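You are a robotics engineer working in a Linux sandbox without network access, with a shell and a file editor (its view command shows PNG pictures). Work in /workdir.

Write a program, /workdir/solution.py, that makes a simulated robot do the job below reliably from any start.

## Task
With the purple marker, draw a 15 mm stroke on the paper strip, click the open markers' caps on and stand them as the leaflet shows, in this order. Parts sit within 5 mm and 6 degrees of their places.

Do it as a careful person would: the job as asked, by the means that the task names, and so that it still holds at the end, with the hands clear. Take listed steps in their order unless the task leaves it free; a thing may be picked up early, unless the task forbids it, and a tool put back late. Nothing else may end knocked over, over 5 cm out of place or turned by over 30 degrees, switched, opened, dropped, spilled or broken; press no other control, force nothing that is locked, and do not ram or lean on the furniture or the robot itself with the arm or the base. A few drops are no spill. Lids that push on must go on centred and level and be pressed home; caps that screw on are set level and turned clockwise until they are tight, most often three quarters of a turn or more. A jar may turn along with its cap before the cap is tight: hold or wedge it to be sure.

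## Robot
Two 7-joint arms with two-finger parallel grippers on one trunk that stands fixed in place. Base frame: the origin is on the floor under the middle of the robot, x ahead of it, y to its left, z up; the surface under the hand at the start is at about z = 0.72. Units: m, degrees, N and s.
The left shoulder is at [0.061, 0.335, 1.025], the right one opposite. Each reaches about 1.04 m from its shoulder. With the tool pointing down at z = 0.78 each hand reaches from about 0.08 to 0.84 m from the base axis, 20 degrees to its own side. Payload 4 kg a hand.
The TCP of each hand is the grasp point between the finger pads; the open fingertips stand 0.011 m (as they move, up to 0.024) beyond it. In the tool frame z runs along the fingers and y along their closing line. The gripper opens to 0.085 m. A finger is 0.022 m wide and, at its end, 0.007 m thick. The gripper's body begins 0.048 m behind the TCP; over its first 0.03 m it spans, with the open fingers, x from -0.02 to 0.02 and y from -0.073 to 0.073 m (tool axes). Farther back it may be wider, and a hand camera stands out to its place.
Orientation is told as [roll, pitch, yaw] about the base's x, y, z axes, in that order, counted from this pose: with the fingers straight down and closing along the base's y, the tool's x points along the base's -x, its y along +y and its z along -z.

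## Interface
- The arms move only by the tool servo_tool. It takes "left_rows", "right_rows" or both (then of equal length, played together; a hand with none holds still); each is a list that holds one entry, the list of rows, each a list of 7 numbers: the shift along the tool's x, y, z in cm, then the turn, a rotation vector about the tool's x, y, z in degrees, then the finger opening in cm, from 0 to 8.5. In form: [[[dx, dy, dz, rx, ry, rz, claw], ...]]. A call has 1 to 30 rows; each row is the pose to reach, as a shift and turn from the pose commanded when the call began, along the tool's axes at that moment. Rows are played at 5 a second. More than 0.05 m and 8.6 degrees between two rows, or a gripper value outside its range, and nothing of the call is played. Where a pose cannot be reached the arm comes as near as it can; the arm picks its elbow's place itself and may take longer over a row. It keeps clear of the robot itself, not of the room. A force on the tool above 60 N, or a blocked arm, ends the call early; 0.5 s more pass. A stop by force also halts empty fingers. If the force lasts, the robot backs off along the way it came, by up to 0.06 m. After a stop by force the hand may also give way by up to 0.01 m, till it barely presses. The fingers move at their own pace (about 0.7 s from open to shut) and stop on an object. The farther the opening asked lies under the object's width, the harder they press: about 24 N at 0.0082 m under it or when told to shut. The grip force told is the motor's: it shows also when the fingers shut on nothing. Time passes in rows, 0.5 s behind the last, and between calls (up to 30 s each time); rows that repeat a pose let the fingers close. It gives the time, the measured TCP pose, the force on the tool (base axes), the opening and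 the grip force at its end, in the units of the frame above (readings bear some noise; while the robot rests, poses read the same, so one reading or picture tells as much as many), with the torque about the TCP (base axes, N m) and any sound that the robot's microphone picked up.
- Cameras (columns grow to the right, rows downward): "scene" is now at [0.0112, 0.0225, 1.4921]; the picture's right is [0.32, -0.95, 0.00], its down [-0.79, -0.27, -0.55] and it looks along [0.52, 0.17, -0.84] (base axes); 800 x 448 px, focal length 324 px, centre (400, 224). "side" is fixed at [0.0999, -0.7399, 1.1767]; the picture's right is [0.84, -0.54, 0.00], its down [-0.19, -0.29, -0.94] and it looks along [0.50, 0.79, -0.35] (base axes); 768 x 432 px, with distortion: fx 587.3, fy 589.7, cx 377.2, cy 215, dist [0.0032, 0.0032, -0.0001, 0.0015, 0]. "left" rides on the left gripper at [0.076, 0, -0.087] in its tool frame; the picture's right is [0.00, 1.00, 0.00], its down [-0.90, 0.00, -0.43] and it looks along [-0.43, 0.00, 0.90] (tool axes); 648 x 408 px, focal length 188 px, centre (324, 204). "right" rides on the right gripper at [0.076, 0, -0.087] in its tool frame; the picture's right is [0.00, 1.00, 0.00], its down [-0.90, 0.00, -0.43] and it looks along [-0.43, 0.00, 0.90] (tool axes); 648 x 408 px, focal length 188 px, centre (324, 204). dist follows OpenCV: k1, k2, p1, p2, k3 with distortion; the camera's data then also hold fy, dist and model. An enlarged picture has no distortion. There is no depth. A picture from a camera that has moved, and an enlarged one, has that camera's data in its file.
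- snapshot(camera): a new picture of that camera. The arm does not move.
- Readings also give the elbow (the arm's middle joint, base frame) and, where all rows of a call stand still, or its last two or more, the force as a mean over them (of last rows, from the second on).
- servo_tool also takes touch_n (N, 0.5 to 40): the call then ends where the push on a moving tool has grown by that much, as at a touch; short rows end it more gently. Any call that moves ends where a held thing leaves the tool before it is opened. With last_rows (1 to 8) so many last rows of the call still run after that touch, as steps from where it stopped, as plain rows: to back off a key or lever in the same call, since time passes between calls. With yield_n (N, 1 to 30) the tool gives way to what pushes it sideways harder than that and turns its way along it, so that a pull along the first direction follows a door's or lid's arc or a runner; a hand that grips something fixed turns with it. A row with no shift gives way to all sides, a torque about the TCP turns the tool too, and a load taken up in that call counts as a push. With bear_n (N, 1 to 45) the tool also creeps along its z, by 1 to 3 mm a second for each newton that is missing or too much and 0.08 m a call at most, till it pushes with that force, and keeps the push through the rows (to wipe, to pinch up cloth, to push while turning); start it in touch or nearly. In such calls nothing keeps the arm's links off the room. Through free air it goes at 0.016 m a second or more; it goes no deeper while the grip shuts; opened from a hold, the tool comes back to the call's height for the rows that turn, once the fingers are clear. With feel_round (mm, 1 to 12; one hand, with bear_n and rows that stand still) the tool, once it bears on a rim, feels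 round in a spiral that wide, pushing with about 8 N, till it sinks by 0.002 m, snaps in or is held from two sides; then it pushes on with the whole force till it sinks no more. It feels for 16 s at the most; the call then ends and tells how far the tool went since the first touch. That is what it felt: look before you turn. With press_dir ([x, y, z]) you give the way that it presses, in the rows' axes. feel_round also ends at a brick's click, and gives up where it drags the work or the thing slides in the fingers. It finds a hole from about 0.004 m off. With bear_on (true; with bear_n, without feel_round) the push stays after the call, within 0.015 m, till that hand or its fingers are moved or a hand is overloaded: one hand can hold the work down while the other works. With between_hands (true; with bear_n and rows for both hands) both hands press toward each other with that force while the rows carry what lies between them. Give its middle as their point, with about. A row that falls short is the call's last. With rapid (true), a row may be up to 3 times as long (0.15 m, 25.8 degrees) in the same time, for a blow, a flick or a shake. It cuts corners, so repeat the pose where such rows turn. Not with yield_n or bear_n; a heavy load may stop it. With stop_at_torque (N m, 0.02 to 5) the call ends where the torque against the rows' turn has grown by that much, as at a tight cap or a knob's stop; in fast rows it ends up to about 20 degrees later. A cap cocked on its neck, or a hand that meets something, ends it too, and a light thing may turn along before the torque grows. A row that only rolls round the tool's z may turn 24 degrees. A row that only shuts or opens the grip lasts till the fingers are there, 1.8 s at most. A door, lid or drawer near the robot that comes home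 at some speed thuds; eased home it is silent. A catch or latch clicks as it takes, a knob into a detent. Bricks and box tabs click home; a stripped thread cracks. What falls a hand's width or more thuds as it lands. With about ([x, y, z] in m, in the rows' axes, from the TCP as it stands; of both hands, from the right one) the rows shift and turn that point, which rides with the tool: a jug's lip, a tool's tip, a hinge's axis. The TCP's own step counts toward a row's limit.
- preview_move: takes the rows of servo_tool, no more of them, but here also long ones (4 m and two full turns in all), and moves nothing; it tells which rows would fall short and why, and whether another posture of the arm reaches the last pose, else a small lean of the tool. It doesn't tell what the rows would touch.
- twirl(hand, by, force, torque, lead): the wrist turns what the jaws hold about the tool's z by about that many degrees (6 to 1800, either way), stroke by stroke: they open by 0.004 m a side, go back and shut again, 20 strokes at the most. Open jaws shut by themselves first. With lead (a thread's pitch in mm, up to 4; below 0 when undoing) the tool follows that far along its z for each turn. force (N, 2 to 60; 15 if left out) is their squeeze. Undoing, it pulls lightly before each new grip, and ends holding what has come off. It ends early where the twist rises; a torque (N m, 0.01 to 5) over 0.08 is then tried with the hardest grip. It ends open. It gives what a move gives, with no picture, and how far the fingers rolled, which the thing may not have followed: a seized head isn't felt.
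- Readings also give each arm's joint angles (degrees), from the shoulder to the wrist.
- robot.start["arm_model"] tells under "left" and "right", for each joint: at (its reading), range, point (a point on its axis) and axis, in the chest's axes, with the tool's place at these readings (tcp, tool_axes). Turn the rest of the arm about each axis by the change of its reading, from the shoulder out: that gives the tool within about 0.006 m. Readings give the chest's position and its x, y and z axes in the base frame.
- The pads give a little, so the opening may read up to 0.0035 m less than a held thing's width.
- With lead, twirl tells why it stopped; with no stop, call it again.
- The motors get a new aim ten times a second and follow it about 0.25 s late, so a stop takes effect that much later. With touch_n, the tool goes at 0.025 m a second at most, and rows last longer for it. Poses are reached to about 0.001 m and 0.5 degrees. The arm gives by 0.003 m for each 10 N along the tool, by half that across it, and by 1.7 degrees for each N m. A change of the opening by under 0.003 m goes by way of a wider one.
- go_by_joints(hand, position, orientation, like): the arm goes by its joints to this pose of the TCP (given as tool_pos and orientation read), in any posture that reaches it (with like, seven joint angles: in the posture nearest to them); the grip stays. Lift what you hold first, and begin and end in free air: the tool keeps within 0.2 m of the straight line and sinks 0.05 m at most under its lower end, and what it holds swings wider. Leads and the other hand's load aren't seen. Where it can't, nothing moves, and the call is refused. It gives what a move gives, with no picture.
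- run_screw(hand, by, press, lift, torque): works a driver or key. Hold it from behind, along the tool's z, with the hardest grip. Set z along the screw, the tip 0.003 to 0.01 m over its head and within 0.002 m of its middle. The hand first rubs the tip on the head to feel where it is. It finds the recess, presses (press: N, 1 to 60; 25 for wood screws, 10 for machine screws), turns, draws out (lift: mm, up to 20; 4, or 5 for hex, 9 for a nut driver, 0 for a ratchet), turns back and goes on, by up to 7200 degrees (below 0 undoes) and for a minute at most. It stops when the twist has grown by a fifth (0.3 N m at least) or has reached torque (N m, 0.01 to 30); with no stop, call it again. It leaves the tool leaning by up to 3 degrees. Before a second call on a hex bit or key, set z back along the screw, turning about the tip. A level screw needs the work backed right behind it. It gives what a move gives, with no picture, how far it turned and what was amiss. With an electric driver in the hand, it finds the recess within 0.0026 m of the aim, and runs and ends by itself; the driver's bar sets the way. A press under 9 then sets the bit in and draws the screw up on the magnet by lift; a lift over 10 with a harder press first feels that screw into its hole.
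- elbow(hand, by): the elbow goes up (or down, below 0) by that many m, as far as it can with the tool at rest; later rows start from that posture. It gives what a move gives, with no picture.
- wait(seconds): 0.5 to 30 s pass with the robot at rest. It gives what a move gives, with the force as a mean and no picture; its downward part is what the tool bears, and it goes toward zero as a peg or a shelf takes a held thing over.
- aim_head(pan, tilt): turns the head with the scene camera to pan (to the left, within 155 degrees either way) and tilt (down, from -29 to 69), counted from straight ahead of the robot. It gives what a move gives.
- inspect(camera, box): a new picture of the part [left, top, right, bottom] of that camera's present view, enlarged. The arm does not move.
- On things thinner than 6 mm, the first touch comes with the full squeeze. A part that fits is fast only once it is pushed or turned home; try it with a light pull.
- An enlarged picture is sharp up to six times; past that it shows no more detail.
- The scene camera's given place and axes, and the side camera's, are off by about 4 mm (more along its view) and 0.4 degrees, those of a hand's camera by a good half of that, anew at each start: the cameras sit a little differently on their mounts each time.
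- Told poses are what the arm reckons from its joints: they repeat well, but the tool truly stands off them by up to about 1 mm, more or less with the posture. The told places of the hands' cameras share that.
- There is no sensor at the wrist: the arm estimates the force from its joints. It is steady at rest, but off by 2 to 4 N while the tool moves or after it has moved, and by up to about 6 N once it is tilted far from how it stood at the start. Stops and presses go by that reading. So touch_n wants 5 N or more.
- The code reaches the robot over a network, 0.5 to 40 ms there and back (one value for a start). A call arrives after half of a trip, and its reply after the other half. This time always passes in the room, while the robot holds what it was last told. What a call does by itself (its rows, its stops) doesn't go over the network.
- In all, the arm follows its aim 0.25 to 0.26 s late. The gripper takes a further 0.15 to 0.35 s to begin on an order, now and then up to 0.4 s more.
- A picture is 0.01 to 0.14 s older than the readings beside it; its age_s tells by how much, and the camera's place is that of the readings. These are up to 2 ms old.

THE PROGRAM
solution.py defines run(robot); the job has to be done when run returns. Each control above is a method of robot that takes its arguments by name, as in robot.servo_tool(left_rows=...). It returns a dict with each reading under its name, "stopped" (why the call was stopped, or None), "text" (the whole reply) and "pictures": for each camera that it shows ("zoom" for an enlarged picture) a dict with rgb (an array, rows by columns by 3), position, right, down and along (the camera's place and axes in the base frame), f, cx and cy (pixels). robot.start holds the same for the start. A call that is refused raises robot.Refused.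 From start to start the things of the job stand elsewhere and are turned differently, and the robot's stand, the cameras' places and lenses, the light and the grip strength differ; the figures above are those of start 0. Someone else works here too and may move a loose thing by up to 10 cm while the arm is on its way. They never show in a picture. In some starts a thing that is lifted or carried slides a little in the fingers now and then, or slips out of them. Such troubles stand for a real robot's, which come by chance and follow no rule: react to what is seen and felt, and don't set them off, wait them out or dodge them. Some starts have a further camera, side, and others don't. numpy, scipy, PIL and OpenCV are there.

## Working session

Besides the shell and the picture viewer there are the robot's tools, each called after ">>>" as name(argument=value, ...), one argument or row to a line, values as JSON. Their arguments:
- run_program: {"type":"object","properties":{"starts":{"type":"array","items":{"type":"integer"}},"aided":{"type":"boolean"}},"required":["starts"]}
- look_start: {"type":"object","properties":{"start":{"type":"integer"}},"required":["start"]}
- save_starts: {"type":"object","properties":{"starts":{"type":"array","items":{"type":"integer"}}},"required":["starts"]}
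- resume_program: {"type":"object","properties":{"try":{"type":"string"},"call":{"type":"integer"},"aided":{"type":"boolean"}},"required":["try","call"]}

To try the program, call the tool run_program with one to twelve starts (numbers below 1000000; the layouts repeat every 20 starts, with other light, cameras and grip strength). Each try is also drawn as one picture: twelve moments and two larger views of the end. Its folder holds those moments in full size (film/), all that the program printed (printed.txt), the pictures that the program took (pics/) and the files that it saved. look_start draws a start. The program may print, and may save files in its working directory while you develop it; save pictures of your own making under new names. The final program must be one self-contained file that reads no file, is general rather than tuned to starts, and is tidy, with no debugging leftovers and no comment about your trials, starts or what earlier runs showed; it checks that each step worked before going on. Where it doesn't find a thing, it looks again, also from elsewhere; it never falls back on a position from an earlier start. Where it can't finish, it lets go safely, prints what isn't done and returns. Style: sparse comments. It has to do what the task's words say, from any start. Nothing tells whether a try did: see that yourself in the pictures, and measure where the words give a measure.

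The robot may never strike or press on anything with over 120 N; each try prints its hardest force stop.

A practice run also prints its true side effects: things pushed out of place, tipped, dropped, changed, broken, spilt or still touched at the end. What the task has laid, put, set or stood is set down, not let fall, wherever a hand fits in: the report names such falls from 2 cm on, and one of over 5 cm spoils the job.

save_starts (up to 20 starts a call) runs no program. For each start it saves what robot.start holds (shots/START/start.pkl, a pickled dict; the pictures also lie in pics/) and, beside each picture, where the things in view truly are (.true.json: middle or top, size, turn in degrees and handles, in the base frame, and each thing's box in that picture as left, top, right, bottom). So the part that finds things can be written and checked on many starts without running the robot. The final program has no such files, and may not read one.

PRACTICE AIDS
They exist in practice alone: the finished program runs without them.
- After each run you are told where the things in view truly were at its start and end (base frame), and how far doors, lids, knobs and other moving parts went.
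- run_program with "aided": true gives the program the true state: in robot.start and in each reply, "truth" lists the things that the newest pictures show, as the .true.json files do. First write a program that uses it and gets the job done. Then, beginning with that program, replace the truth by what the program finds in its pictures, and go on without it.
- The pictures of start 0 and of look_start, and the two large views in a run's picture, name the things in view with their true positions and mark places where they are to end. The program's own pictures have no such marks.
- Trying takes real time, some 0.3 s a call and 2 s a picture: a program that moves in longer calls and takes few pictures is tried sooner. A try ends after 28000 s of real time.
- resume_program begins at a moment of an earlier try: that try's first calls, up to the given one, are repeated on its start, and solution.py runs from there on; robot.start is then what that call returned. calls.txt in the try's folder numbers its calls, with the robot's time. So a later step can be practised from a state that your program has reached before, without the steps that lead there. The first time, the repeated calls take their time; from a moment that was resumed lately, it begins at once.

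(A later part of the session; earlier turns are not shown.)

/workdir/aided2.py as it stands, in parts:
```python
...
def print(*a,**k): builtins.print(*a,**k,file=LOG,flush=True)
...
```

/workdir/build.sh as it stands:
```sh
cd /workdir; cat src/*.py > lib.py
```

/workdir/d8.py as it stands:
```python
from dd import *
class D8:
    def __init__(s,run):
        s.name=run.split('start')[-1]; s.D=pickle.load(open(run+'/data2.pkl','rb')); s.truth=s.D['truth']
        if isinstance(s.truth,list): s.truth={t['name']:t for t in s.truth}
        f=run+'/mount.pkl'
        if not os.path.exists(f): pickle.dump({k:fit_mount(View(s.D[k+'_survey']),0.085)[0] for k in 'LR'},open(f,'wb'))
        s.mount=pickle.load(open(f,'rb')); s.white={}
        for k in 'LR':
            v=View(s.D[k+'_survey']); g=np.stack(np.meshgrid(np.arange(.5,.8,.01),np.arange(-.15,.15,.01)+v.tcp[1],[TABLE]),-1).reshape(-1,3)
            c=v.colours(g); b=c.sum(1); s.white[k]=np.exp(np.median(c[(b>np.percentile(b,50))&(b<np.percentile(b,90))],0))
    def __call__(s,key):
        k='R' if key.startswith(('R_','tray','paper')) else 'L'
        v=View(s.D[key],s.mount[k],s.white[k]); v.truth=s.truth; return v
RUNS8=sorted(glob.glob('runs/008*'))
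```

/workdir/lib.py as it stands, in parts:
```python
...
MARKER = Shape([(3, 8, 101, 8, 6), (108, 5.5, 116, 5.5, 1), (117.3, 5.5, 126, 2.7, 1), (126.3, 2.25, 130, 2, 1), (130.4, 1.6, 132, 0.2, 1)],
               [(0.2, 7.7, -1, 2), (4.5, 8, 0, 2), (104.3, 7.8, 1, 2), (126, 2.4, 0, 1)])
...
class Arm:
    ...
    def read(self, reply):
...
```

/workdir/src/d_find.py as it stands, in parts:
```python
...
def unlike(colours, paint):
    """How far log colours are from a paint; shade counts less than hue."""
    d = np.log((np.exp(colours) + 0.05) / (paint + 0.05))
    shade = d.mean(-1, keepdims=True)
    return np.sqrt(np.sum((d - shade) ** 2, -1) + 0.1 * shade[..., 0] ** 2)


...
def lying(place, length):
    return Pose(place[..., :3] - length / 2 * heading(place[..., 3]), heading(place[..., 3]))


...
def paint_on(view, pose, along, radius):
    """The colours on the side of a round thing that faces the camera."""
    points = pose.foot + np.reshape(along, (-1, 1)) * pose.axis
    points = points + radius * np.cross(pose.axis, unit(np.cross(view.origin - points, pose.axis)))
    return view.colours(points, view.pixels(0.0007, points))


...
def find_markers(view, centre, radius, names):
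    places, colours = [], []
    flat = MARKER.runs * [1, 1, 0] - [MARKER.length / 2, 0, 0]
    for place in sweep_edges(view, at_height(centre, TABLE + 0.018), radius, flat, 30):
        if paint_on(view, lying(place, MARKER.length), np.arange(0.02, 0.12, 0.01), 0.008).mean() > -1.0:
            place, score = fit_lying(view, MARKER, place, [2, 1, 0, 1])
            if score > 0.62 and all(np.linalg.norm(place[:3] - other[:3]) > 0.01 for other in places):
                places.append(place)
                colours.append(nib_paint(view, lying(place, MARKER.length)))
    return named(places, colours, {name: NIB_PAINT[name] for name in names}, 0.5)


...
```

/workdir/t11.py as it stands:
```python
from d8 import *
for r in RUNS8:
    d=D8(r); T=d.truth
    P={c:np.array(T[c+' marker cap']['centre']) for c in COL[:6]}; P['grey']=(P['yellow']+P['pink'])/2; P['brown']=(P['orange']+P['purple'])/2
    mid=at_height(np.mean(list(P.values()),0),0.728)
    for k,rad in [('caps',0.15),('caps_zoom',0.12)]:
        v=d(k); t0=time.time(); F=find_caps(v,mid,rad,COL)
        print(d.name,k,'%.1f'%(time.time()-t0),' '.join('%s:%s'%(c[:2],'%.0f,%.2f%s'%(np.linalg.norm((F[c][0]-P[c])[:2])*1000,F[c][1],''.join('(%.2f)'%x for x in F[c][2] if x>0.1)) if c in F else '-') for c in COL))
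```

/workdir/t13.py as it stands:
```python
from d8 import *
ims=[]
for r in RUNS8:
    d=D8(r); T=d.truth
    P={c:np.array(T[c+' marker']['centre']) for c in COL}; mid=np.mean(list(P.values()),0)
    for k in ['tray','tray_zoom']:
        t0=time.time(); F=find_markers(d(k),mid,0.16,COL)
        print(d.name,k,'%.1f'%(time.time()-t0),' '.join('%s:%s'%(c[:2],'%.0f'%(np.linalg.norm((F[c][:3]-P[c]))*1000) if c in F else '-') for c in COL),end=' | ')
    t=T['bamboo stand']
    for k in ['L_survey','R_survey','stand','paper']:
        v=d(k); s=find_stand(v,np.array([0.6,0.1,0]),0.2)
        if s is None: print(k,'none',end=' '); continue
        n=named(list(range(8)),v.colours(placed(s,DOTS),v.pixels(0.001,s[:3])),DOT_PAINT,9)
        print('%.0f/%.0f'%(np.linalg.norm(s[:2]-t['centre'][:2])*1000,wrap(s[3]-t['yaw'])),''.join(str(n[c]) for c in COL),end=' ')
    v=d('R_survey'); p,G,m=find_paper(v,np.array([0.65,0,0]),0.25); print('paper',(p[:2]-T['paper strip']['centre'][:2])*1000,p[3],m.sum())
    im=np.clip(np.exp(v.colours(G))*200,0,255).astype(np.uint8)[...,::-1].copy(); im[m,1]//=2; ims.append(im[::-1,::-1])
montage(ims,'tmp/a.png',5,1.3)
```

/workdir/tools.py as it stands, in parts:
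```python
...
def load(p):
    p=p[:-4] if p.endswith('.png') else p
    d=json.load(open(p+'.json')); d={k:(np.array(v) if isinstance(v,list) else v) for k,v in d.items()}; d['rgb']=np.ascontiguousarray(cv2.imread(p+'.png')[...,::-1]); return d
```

View /workdir/tmp/a.png

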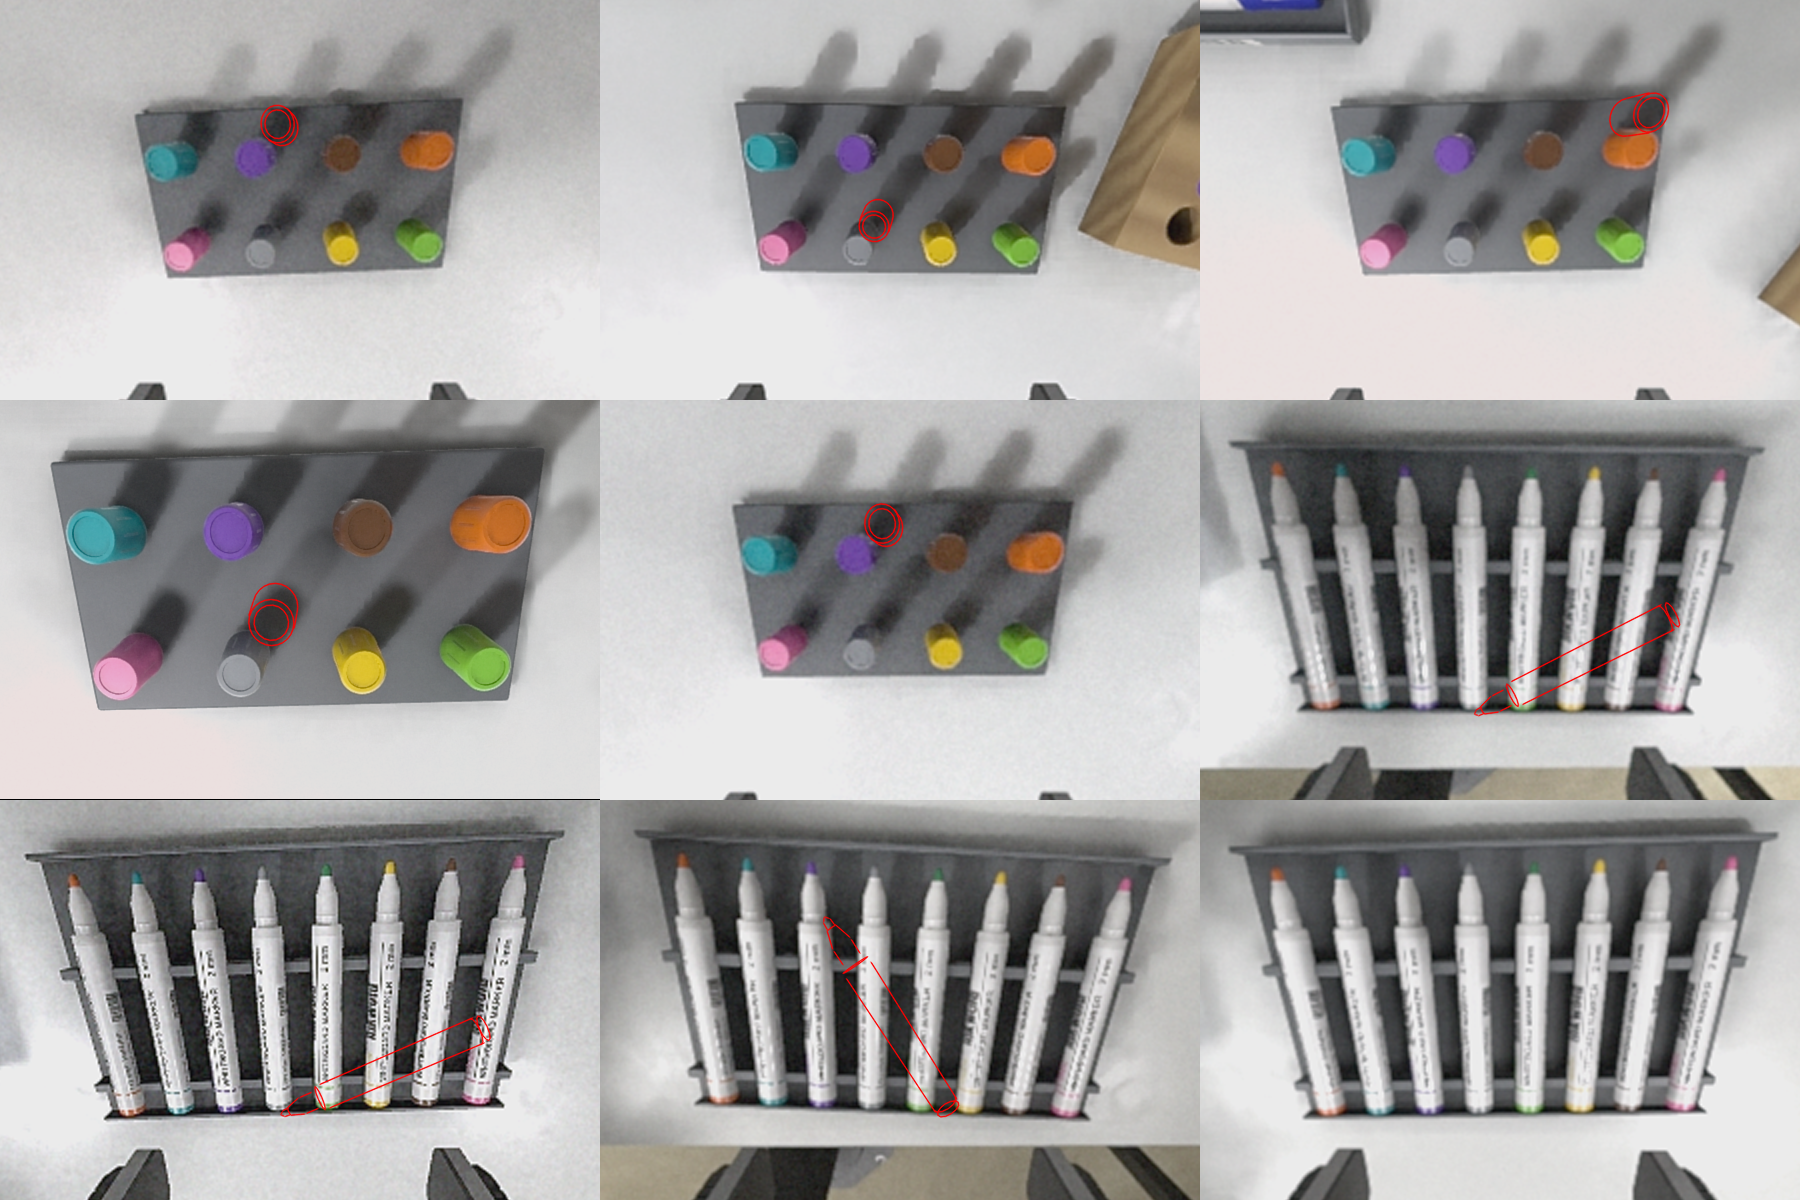

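```bash
cd /workdir && python3 - <<'EOF'
s=open('/workdir/src/d_find.py').read()
s=s.replace("0.1 * shade[..., 0] ** 2","0.3 * shade[..., 0] ** 2")
s=s.replace("if paint_on(view, lying(place, MARKER.length), np.arange(0.02, 0.12, 0.01), 0.008).mean() > -1.0:","if np.percentile(paint_on(view, lying(place, MARKER.length), np.arange(0.01, 0.12, 0.003), 0.008).mean(1), 30) > -1.0:")
open('/workdir/src/d_find.py','w').write(s)
EOF
sh build.sh; python3 t11.py | awk '{print $1,$2,$10,$11}' | paste - - ; python3 t13.py | cut -d'|' -f1,2
python3 - <<'EOF'
import pickle,json,glob,numpy as np
np.set_printoptions(suppress=True,precision=0,linewidth=200)
s=pickle.load(open('/workdir/shots/0/start.pkl','rb'))
for k in ('left','right'): print(k,[j['range'] for j in s['arm_model'][k]['joints']] if 'joints' in s['arm_model'][k] else s['arm_model'][k])
for n in range(20):
    T={}
    for f in glob.glob(f'/workdir/shots/{n}/pics/*.true.json'):
        d=json.load(open(f)); d=d if isinstance(d,list) else d.get('things',d)
        for t in d: T[t['name']]=t
    p=T.get('paper strip'); st=T.get('bamboo stand')
    print(n,np.array(p['own_corners']).ravel()*1000,'stand',np.array(st['centre'])*1000,st['yaw'],st['tilt'],'orange',np.array(T['orange marker']['centre'][:2])*1000 if 'orange marker' in T else '')
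EOF
```

```text
10 caps br:1,0.49(0.36) gr:1,0.44(0.37)	10 caps_zoom br:1,0.51(0.30) gr:0,0.50(0.23)
11 caps br:1,0.54(0.23) gr:133,0.36(0.36)	11 caps_zoom br:1,0.51(0.21) gr:1,0.50(0.27)
13 caps br:1,0.55(0.35) gr:1,0.46(0.36)	13 caps_zoom br:1,0.53(0.26) gr:1,0.54(0.27)
14 caps br:1,0.52(0.45) gr:1,0.40(0.32)	14 caps_zoom br:0,0.52(0.24) gr:0,0.39(0.23)
16 caps br:0,0.59 gr:1,0.43(0.38)	16 caps_zoom br:1,0.56(0.26) gr:1,0.56(0.25)
19 caps br:1,0.46 gr:2,0.35(0.34)	19 caps_zoom br:1,0.46(0.22) gr:1,0.48(0.21)
3 caps br:2,0.52(0.38) gr:2,0.34(0.28)	3 caps_zoom br:2,0.50(0.25) gr:1,0.50(0.22)
4 caps br:1,0.53(0.40) gr:1,0.48(0.33)	4 caps_zoom br:1,0.51(0.27) gr:0,0.53(0.29)
6 caps br:3,0.45 gr:3,0.45(0.39)	6 caps_zoom br:2,0.45(0.19) gr:2,0.50(0.24)
8 caps br:1,0.51(0.33) gr:1,0.52(0.30)	8 caps_zoom br:0,0.50(0.24) gr:1,0.54(0.24)
10 tray 0.7 pu:2 ye:2 or:2 pi:1 li:2 te:2 br:- gr:1 | 10 tray_zoom 0.6 pu:2 ye:2 or:2 pi:2 li:2 te:2 br:2 gr:2 
11 tray 0.9 pu:1 ye:1 or:1 pi:1 li:1 te:1 br:0 gr:1 | 11 tray_zoom 0.8 pu:1 ye:1 or:1 pi:1 li:1 te:1 br:1 gr:1 
13 tray 0.6 pu:2 ye:1 or:2 pi:2 li:2 te:2 br:2 gr:2 | 13 tray_zoom 0.6 pu:2 ye:2 or:2 pi:2 li:2 te:2 br:2 gr:2 
14 tray 0.5 pu:1 ye:1 or:1 pi:2 li:1 te:1 br:2 gr:1 | 14 tray_zoom 0.6 pu:1 ye:1 or:1 pi:2 li:1 te:1 br:2 gr:1 
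16 tray 0.6 pu:1 ye:1 or:1 pi:1 li:1 te:1 br:1 gr:1 | 16 tray_zoom 0.6 pu:1 ye:1 or:1 pi:1 li:1 te:1 br:1 gr:1 
19 tray 0.5 pu:1 ye:1 or:1 pi:1 li:1 te:1 br:1 gr:2 | 19 tray_zoom 0.6 pu:1 ye:1 or:1 pi:1 li:1 te:1 br:1 gr:2 
3 tray 0.6 pu:1 ye:0 or:1 pi:1 li:0 te:1 br:1 gr:0 | 3 tray_zoom 0.6 pu:1 ye:0 or:1 pi:1 li:0 te:1 br:1 gr:1 
4 tray 0.9 pu:0 ye:1 or:1 pi:1 li:1 te:1 br:- gr:1 | 4 tray_zoom 1.0 pu:0 ye:1 or:1 pi:1 li:1 te:1 br:2 gr:1 
6 tray 0.8 pu:1 ye:1 or:1 pi:1 li:1 te:1 br:1 gr:1 | 6 tray_zoom 0.8 pu:1 ye:1 or:1 pi:1 li:1 te:1 br:0 gr:1 
8 tray 1.1 pu:1 ye:1 or:1 pi:1 li:1 te:1 br:1 gr:1 | 8 tray_zoom 1.1 pu:1 ye:1 or:1 pi:1 li:1 te:1 br:1 gr:1 
left {'at': [12.5, 15.93, 35.07, 91.42, -9.39, 75.62, -156.13], 'range': [[-175.0, 175.0], [-126.0, 126.0], [-175.0, 175.0], [2.0, 145.0], [-175.0, 175.0], [-117.0, 117.0], [-175.0, 175.0]], 'point': [[0.06, 0.33, -0.1284], [0.0612, 0.3352, 0.0], [0.1189, 0.329, 0.2023], [0.1776, 0.3106, 0.4036], [0.3646, 0.3865, 0.3508], [0.4585, 0.4278, 0.3245], [0.4585, 0.4276, 0.157]], 'axis': [[0.0, 0.0, -1.0], [0.2164, 0.9763, 0.0], [0.268, -0.0594, 0.9616], [-0.3622, 0.9187, 0.1577], [0.8858, 0.3919, -0.2485], [-0.4047, 0.9144, -0.0004], [0.0, -0.0004, -1.0]], 'slides': [False, False, False, False, False, False, False], 'tcp': [0.4586, 0.4275, 0.015], 'tool_axes': [[-1.0, -0.0001, 0.0], [-0.0001, 1.0, -0.0004], [0.0, -0.0004, -1.0]]}
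right {'at': [46.7, 20.58, 0.16, 74.57, -0.1, 84.77, 133.41], 'range': [[-175.0, 175.0], [-126.0, 126.0], [-175.0, 175.0], [2.0, 145.0], [-175.0, 175.0], [-117.0, 117.0], [-175.0, 175.0]], 'point': [[0.06, -0.33, -0.1284], [0.0639, -0.3337, 0.0], [0.1193, -0.2842, 0.1969], [0.1654, -0.226, 0.3939], [0.3035, -0.0709, 0.3752], [0.3759, 0.0058, 0.3656], [0.3759, 0.0061, 0.1982]], 'axis': [[0.0, 0.0, 1.0], [-0.7278, 0.6858, 0.0], [-0.2411, -0.2559, -0.9362], [-0.726, 0.6877, -0.001], [-0.6849, -0.723, 0.0899], [-0.7259, 0.6878, 0.0008], [-0.0003, -0.0014, 1.0]], 'slides': [False, False, False, False, False, False, False], 'tcp': [0.3759, 0.0063, 0.0561], 'tool_axes': [[-1.0, 0.0007, -0.0003], [0.0007, 1.0, 0.0014], [0.0003, 0.0014, -1.0]]}
0 [476. 118. 722. 477.  24. 736. 774.  28. 733. 773. 123. 721.] stand [540. 195. 743.] -87.0 0 orange [488. -13.]
1 [ 576.  -82.  722.  578. -175.  739.  869. -168.  747.  872.  -77.  727.] stand [624.   1. 743.] 99.0 0 orange [ 570. -206.]
2 [530. 130. 722. 526.  36. 735. 822.  29. 746. 826. 119. 720.] stand [615. 212. 743.] 173.0 0 orange [532. -66.]
3 [526.  66. 723. 529. -26. 744. 826. -20. 734. 822.  75. 720.] stand [656. 123. 745.] -52.0 1 orange [539. -64.]
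4 [526.  19. 720. 527. -74. 738. 824. -72. 733. 823.  23. 720.] stand [635. 141. 745.] 50.0 1 orange [ 515. -133.]
5 [526.  69. 720. 527. -24. 738. 824. -22. 733. 823.  73. 720.] stand [561. 176. 743.] 109.0 0 orange [511. -70.]
6 [ 526.  -34.  724.  536. -114.  769.  824. -120.  742.  821.  -26.  724.] stand [628.  -4. 743.] 104.0 0 orange [ 529. -217.]
7 [526.  69. 720. 527. -24. 738. 824. -22. 733. 823.  73. 720.] stand [629. 192. 745.] -174.0 1 orange [568. -62.]
8 [ 426.  -32.  722.  427. -126.  735.  724. -122.  732.  723.  -27.  721.] stand [467.   2. 743.] -137.0 0 orange [ 443. -175.]
9 [569.  31. 722. 565. -63. 735. 861. -67. 750. 866.  20. 720.] stand [691. 163. 745.] -9.0 1 orange [ 594. -151.]
10 [476.  18. 720. 477. -75. 738. 774. -71. 741. 773.  23. 724.] stand [572.  63. 745.] -23.0 1 orange [ 517. -154.]
11 [426. 119. 722. 426.  26. 736. 723.  31. 742. 723. 122. 720.] stand [496. 181. 745.] -19.0 1 orange [452. -24.]
12 [527. 121. 720. 526.  29. 742. 823.  25. 737. 824. 119. 720.] stand [644. 211. 743.] 73.0 1 orange [549.  -8.]
13 [576.  18. 722. 577. -76. 736. 874. -72. 733. 873.  23. 721.] stand [596.  85. 743.] -24.0 0 orange [ 600. -125.]
14 [526.  69. 720. 527. -24. 738. 824. -22. 733. 823.  73. 720.] stand [561. 212. 743.] 76.0 0 orange [531. -84.]
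15 [575.  69. 720. 577. -25. 738. 874. -21. 735. 872.  73. 720.] stand [606. 134. 743.] -11.0 0 orange [573. -95.]
16 [476.  69. 720. 477. -24. 738. 774. -22. 733. 773.  73. 720.] stand [492. 143. 743.] 36.0 0 orange [ 527. -102.]
17 [525.  17. 722. 527. -76. 735. 824. -73. 733. 822.  22. 720.] stand [548.  74. 743.] -126.0 0 orange [ 529. -136.]
18 [576.  68. 722. 578. -25. 738. 875. -21. 734. 873.  74. 720.] stand [607. 128. 743.] 111.0 0 orange [599. -79.]
19 [ 576.  -32.  720.  577. -124.  738.  874. -122.  733.  873.  -27.  720.] stand [642.  77. 744.] 157.0 1 orange [ 634. -183.]
```

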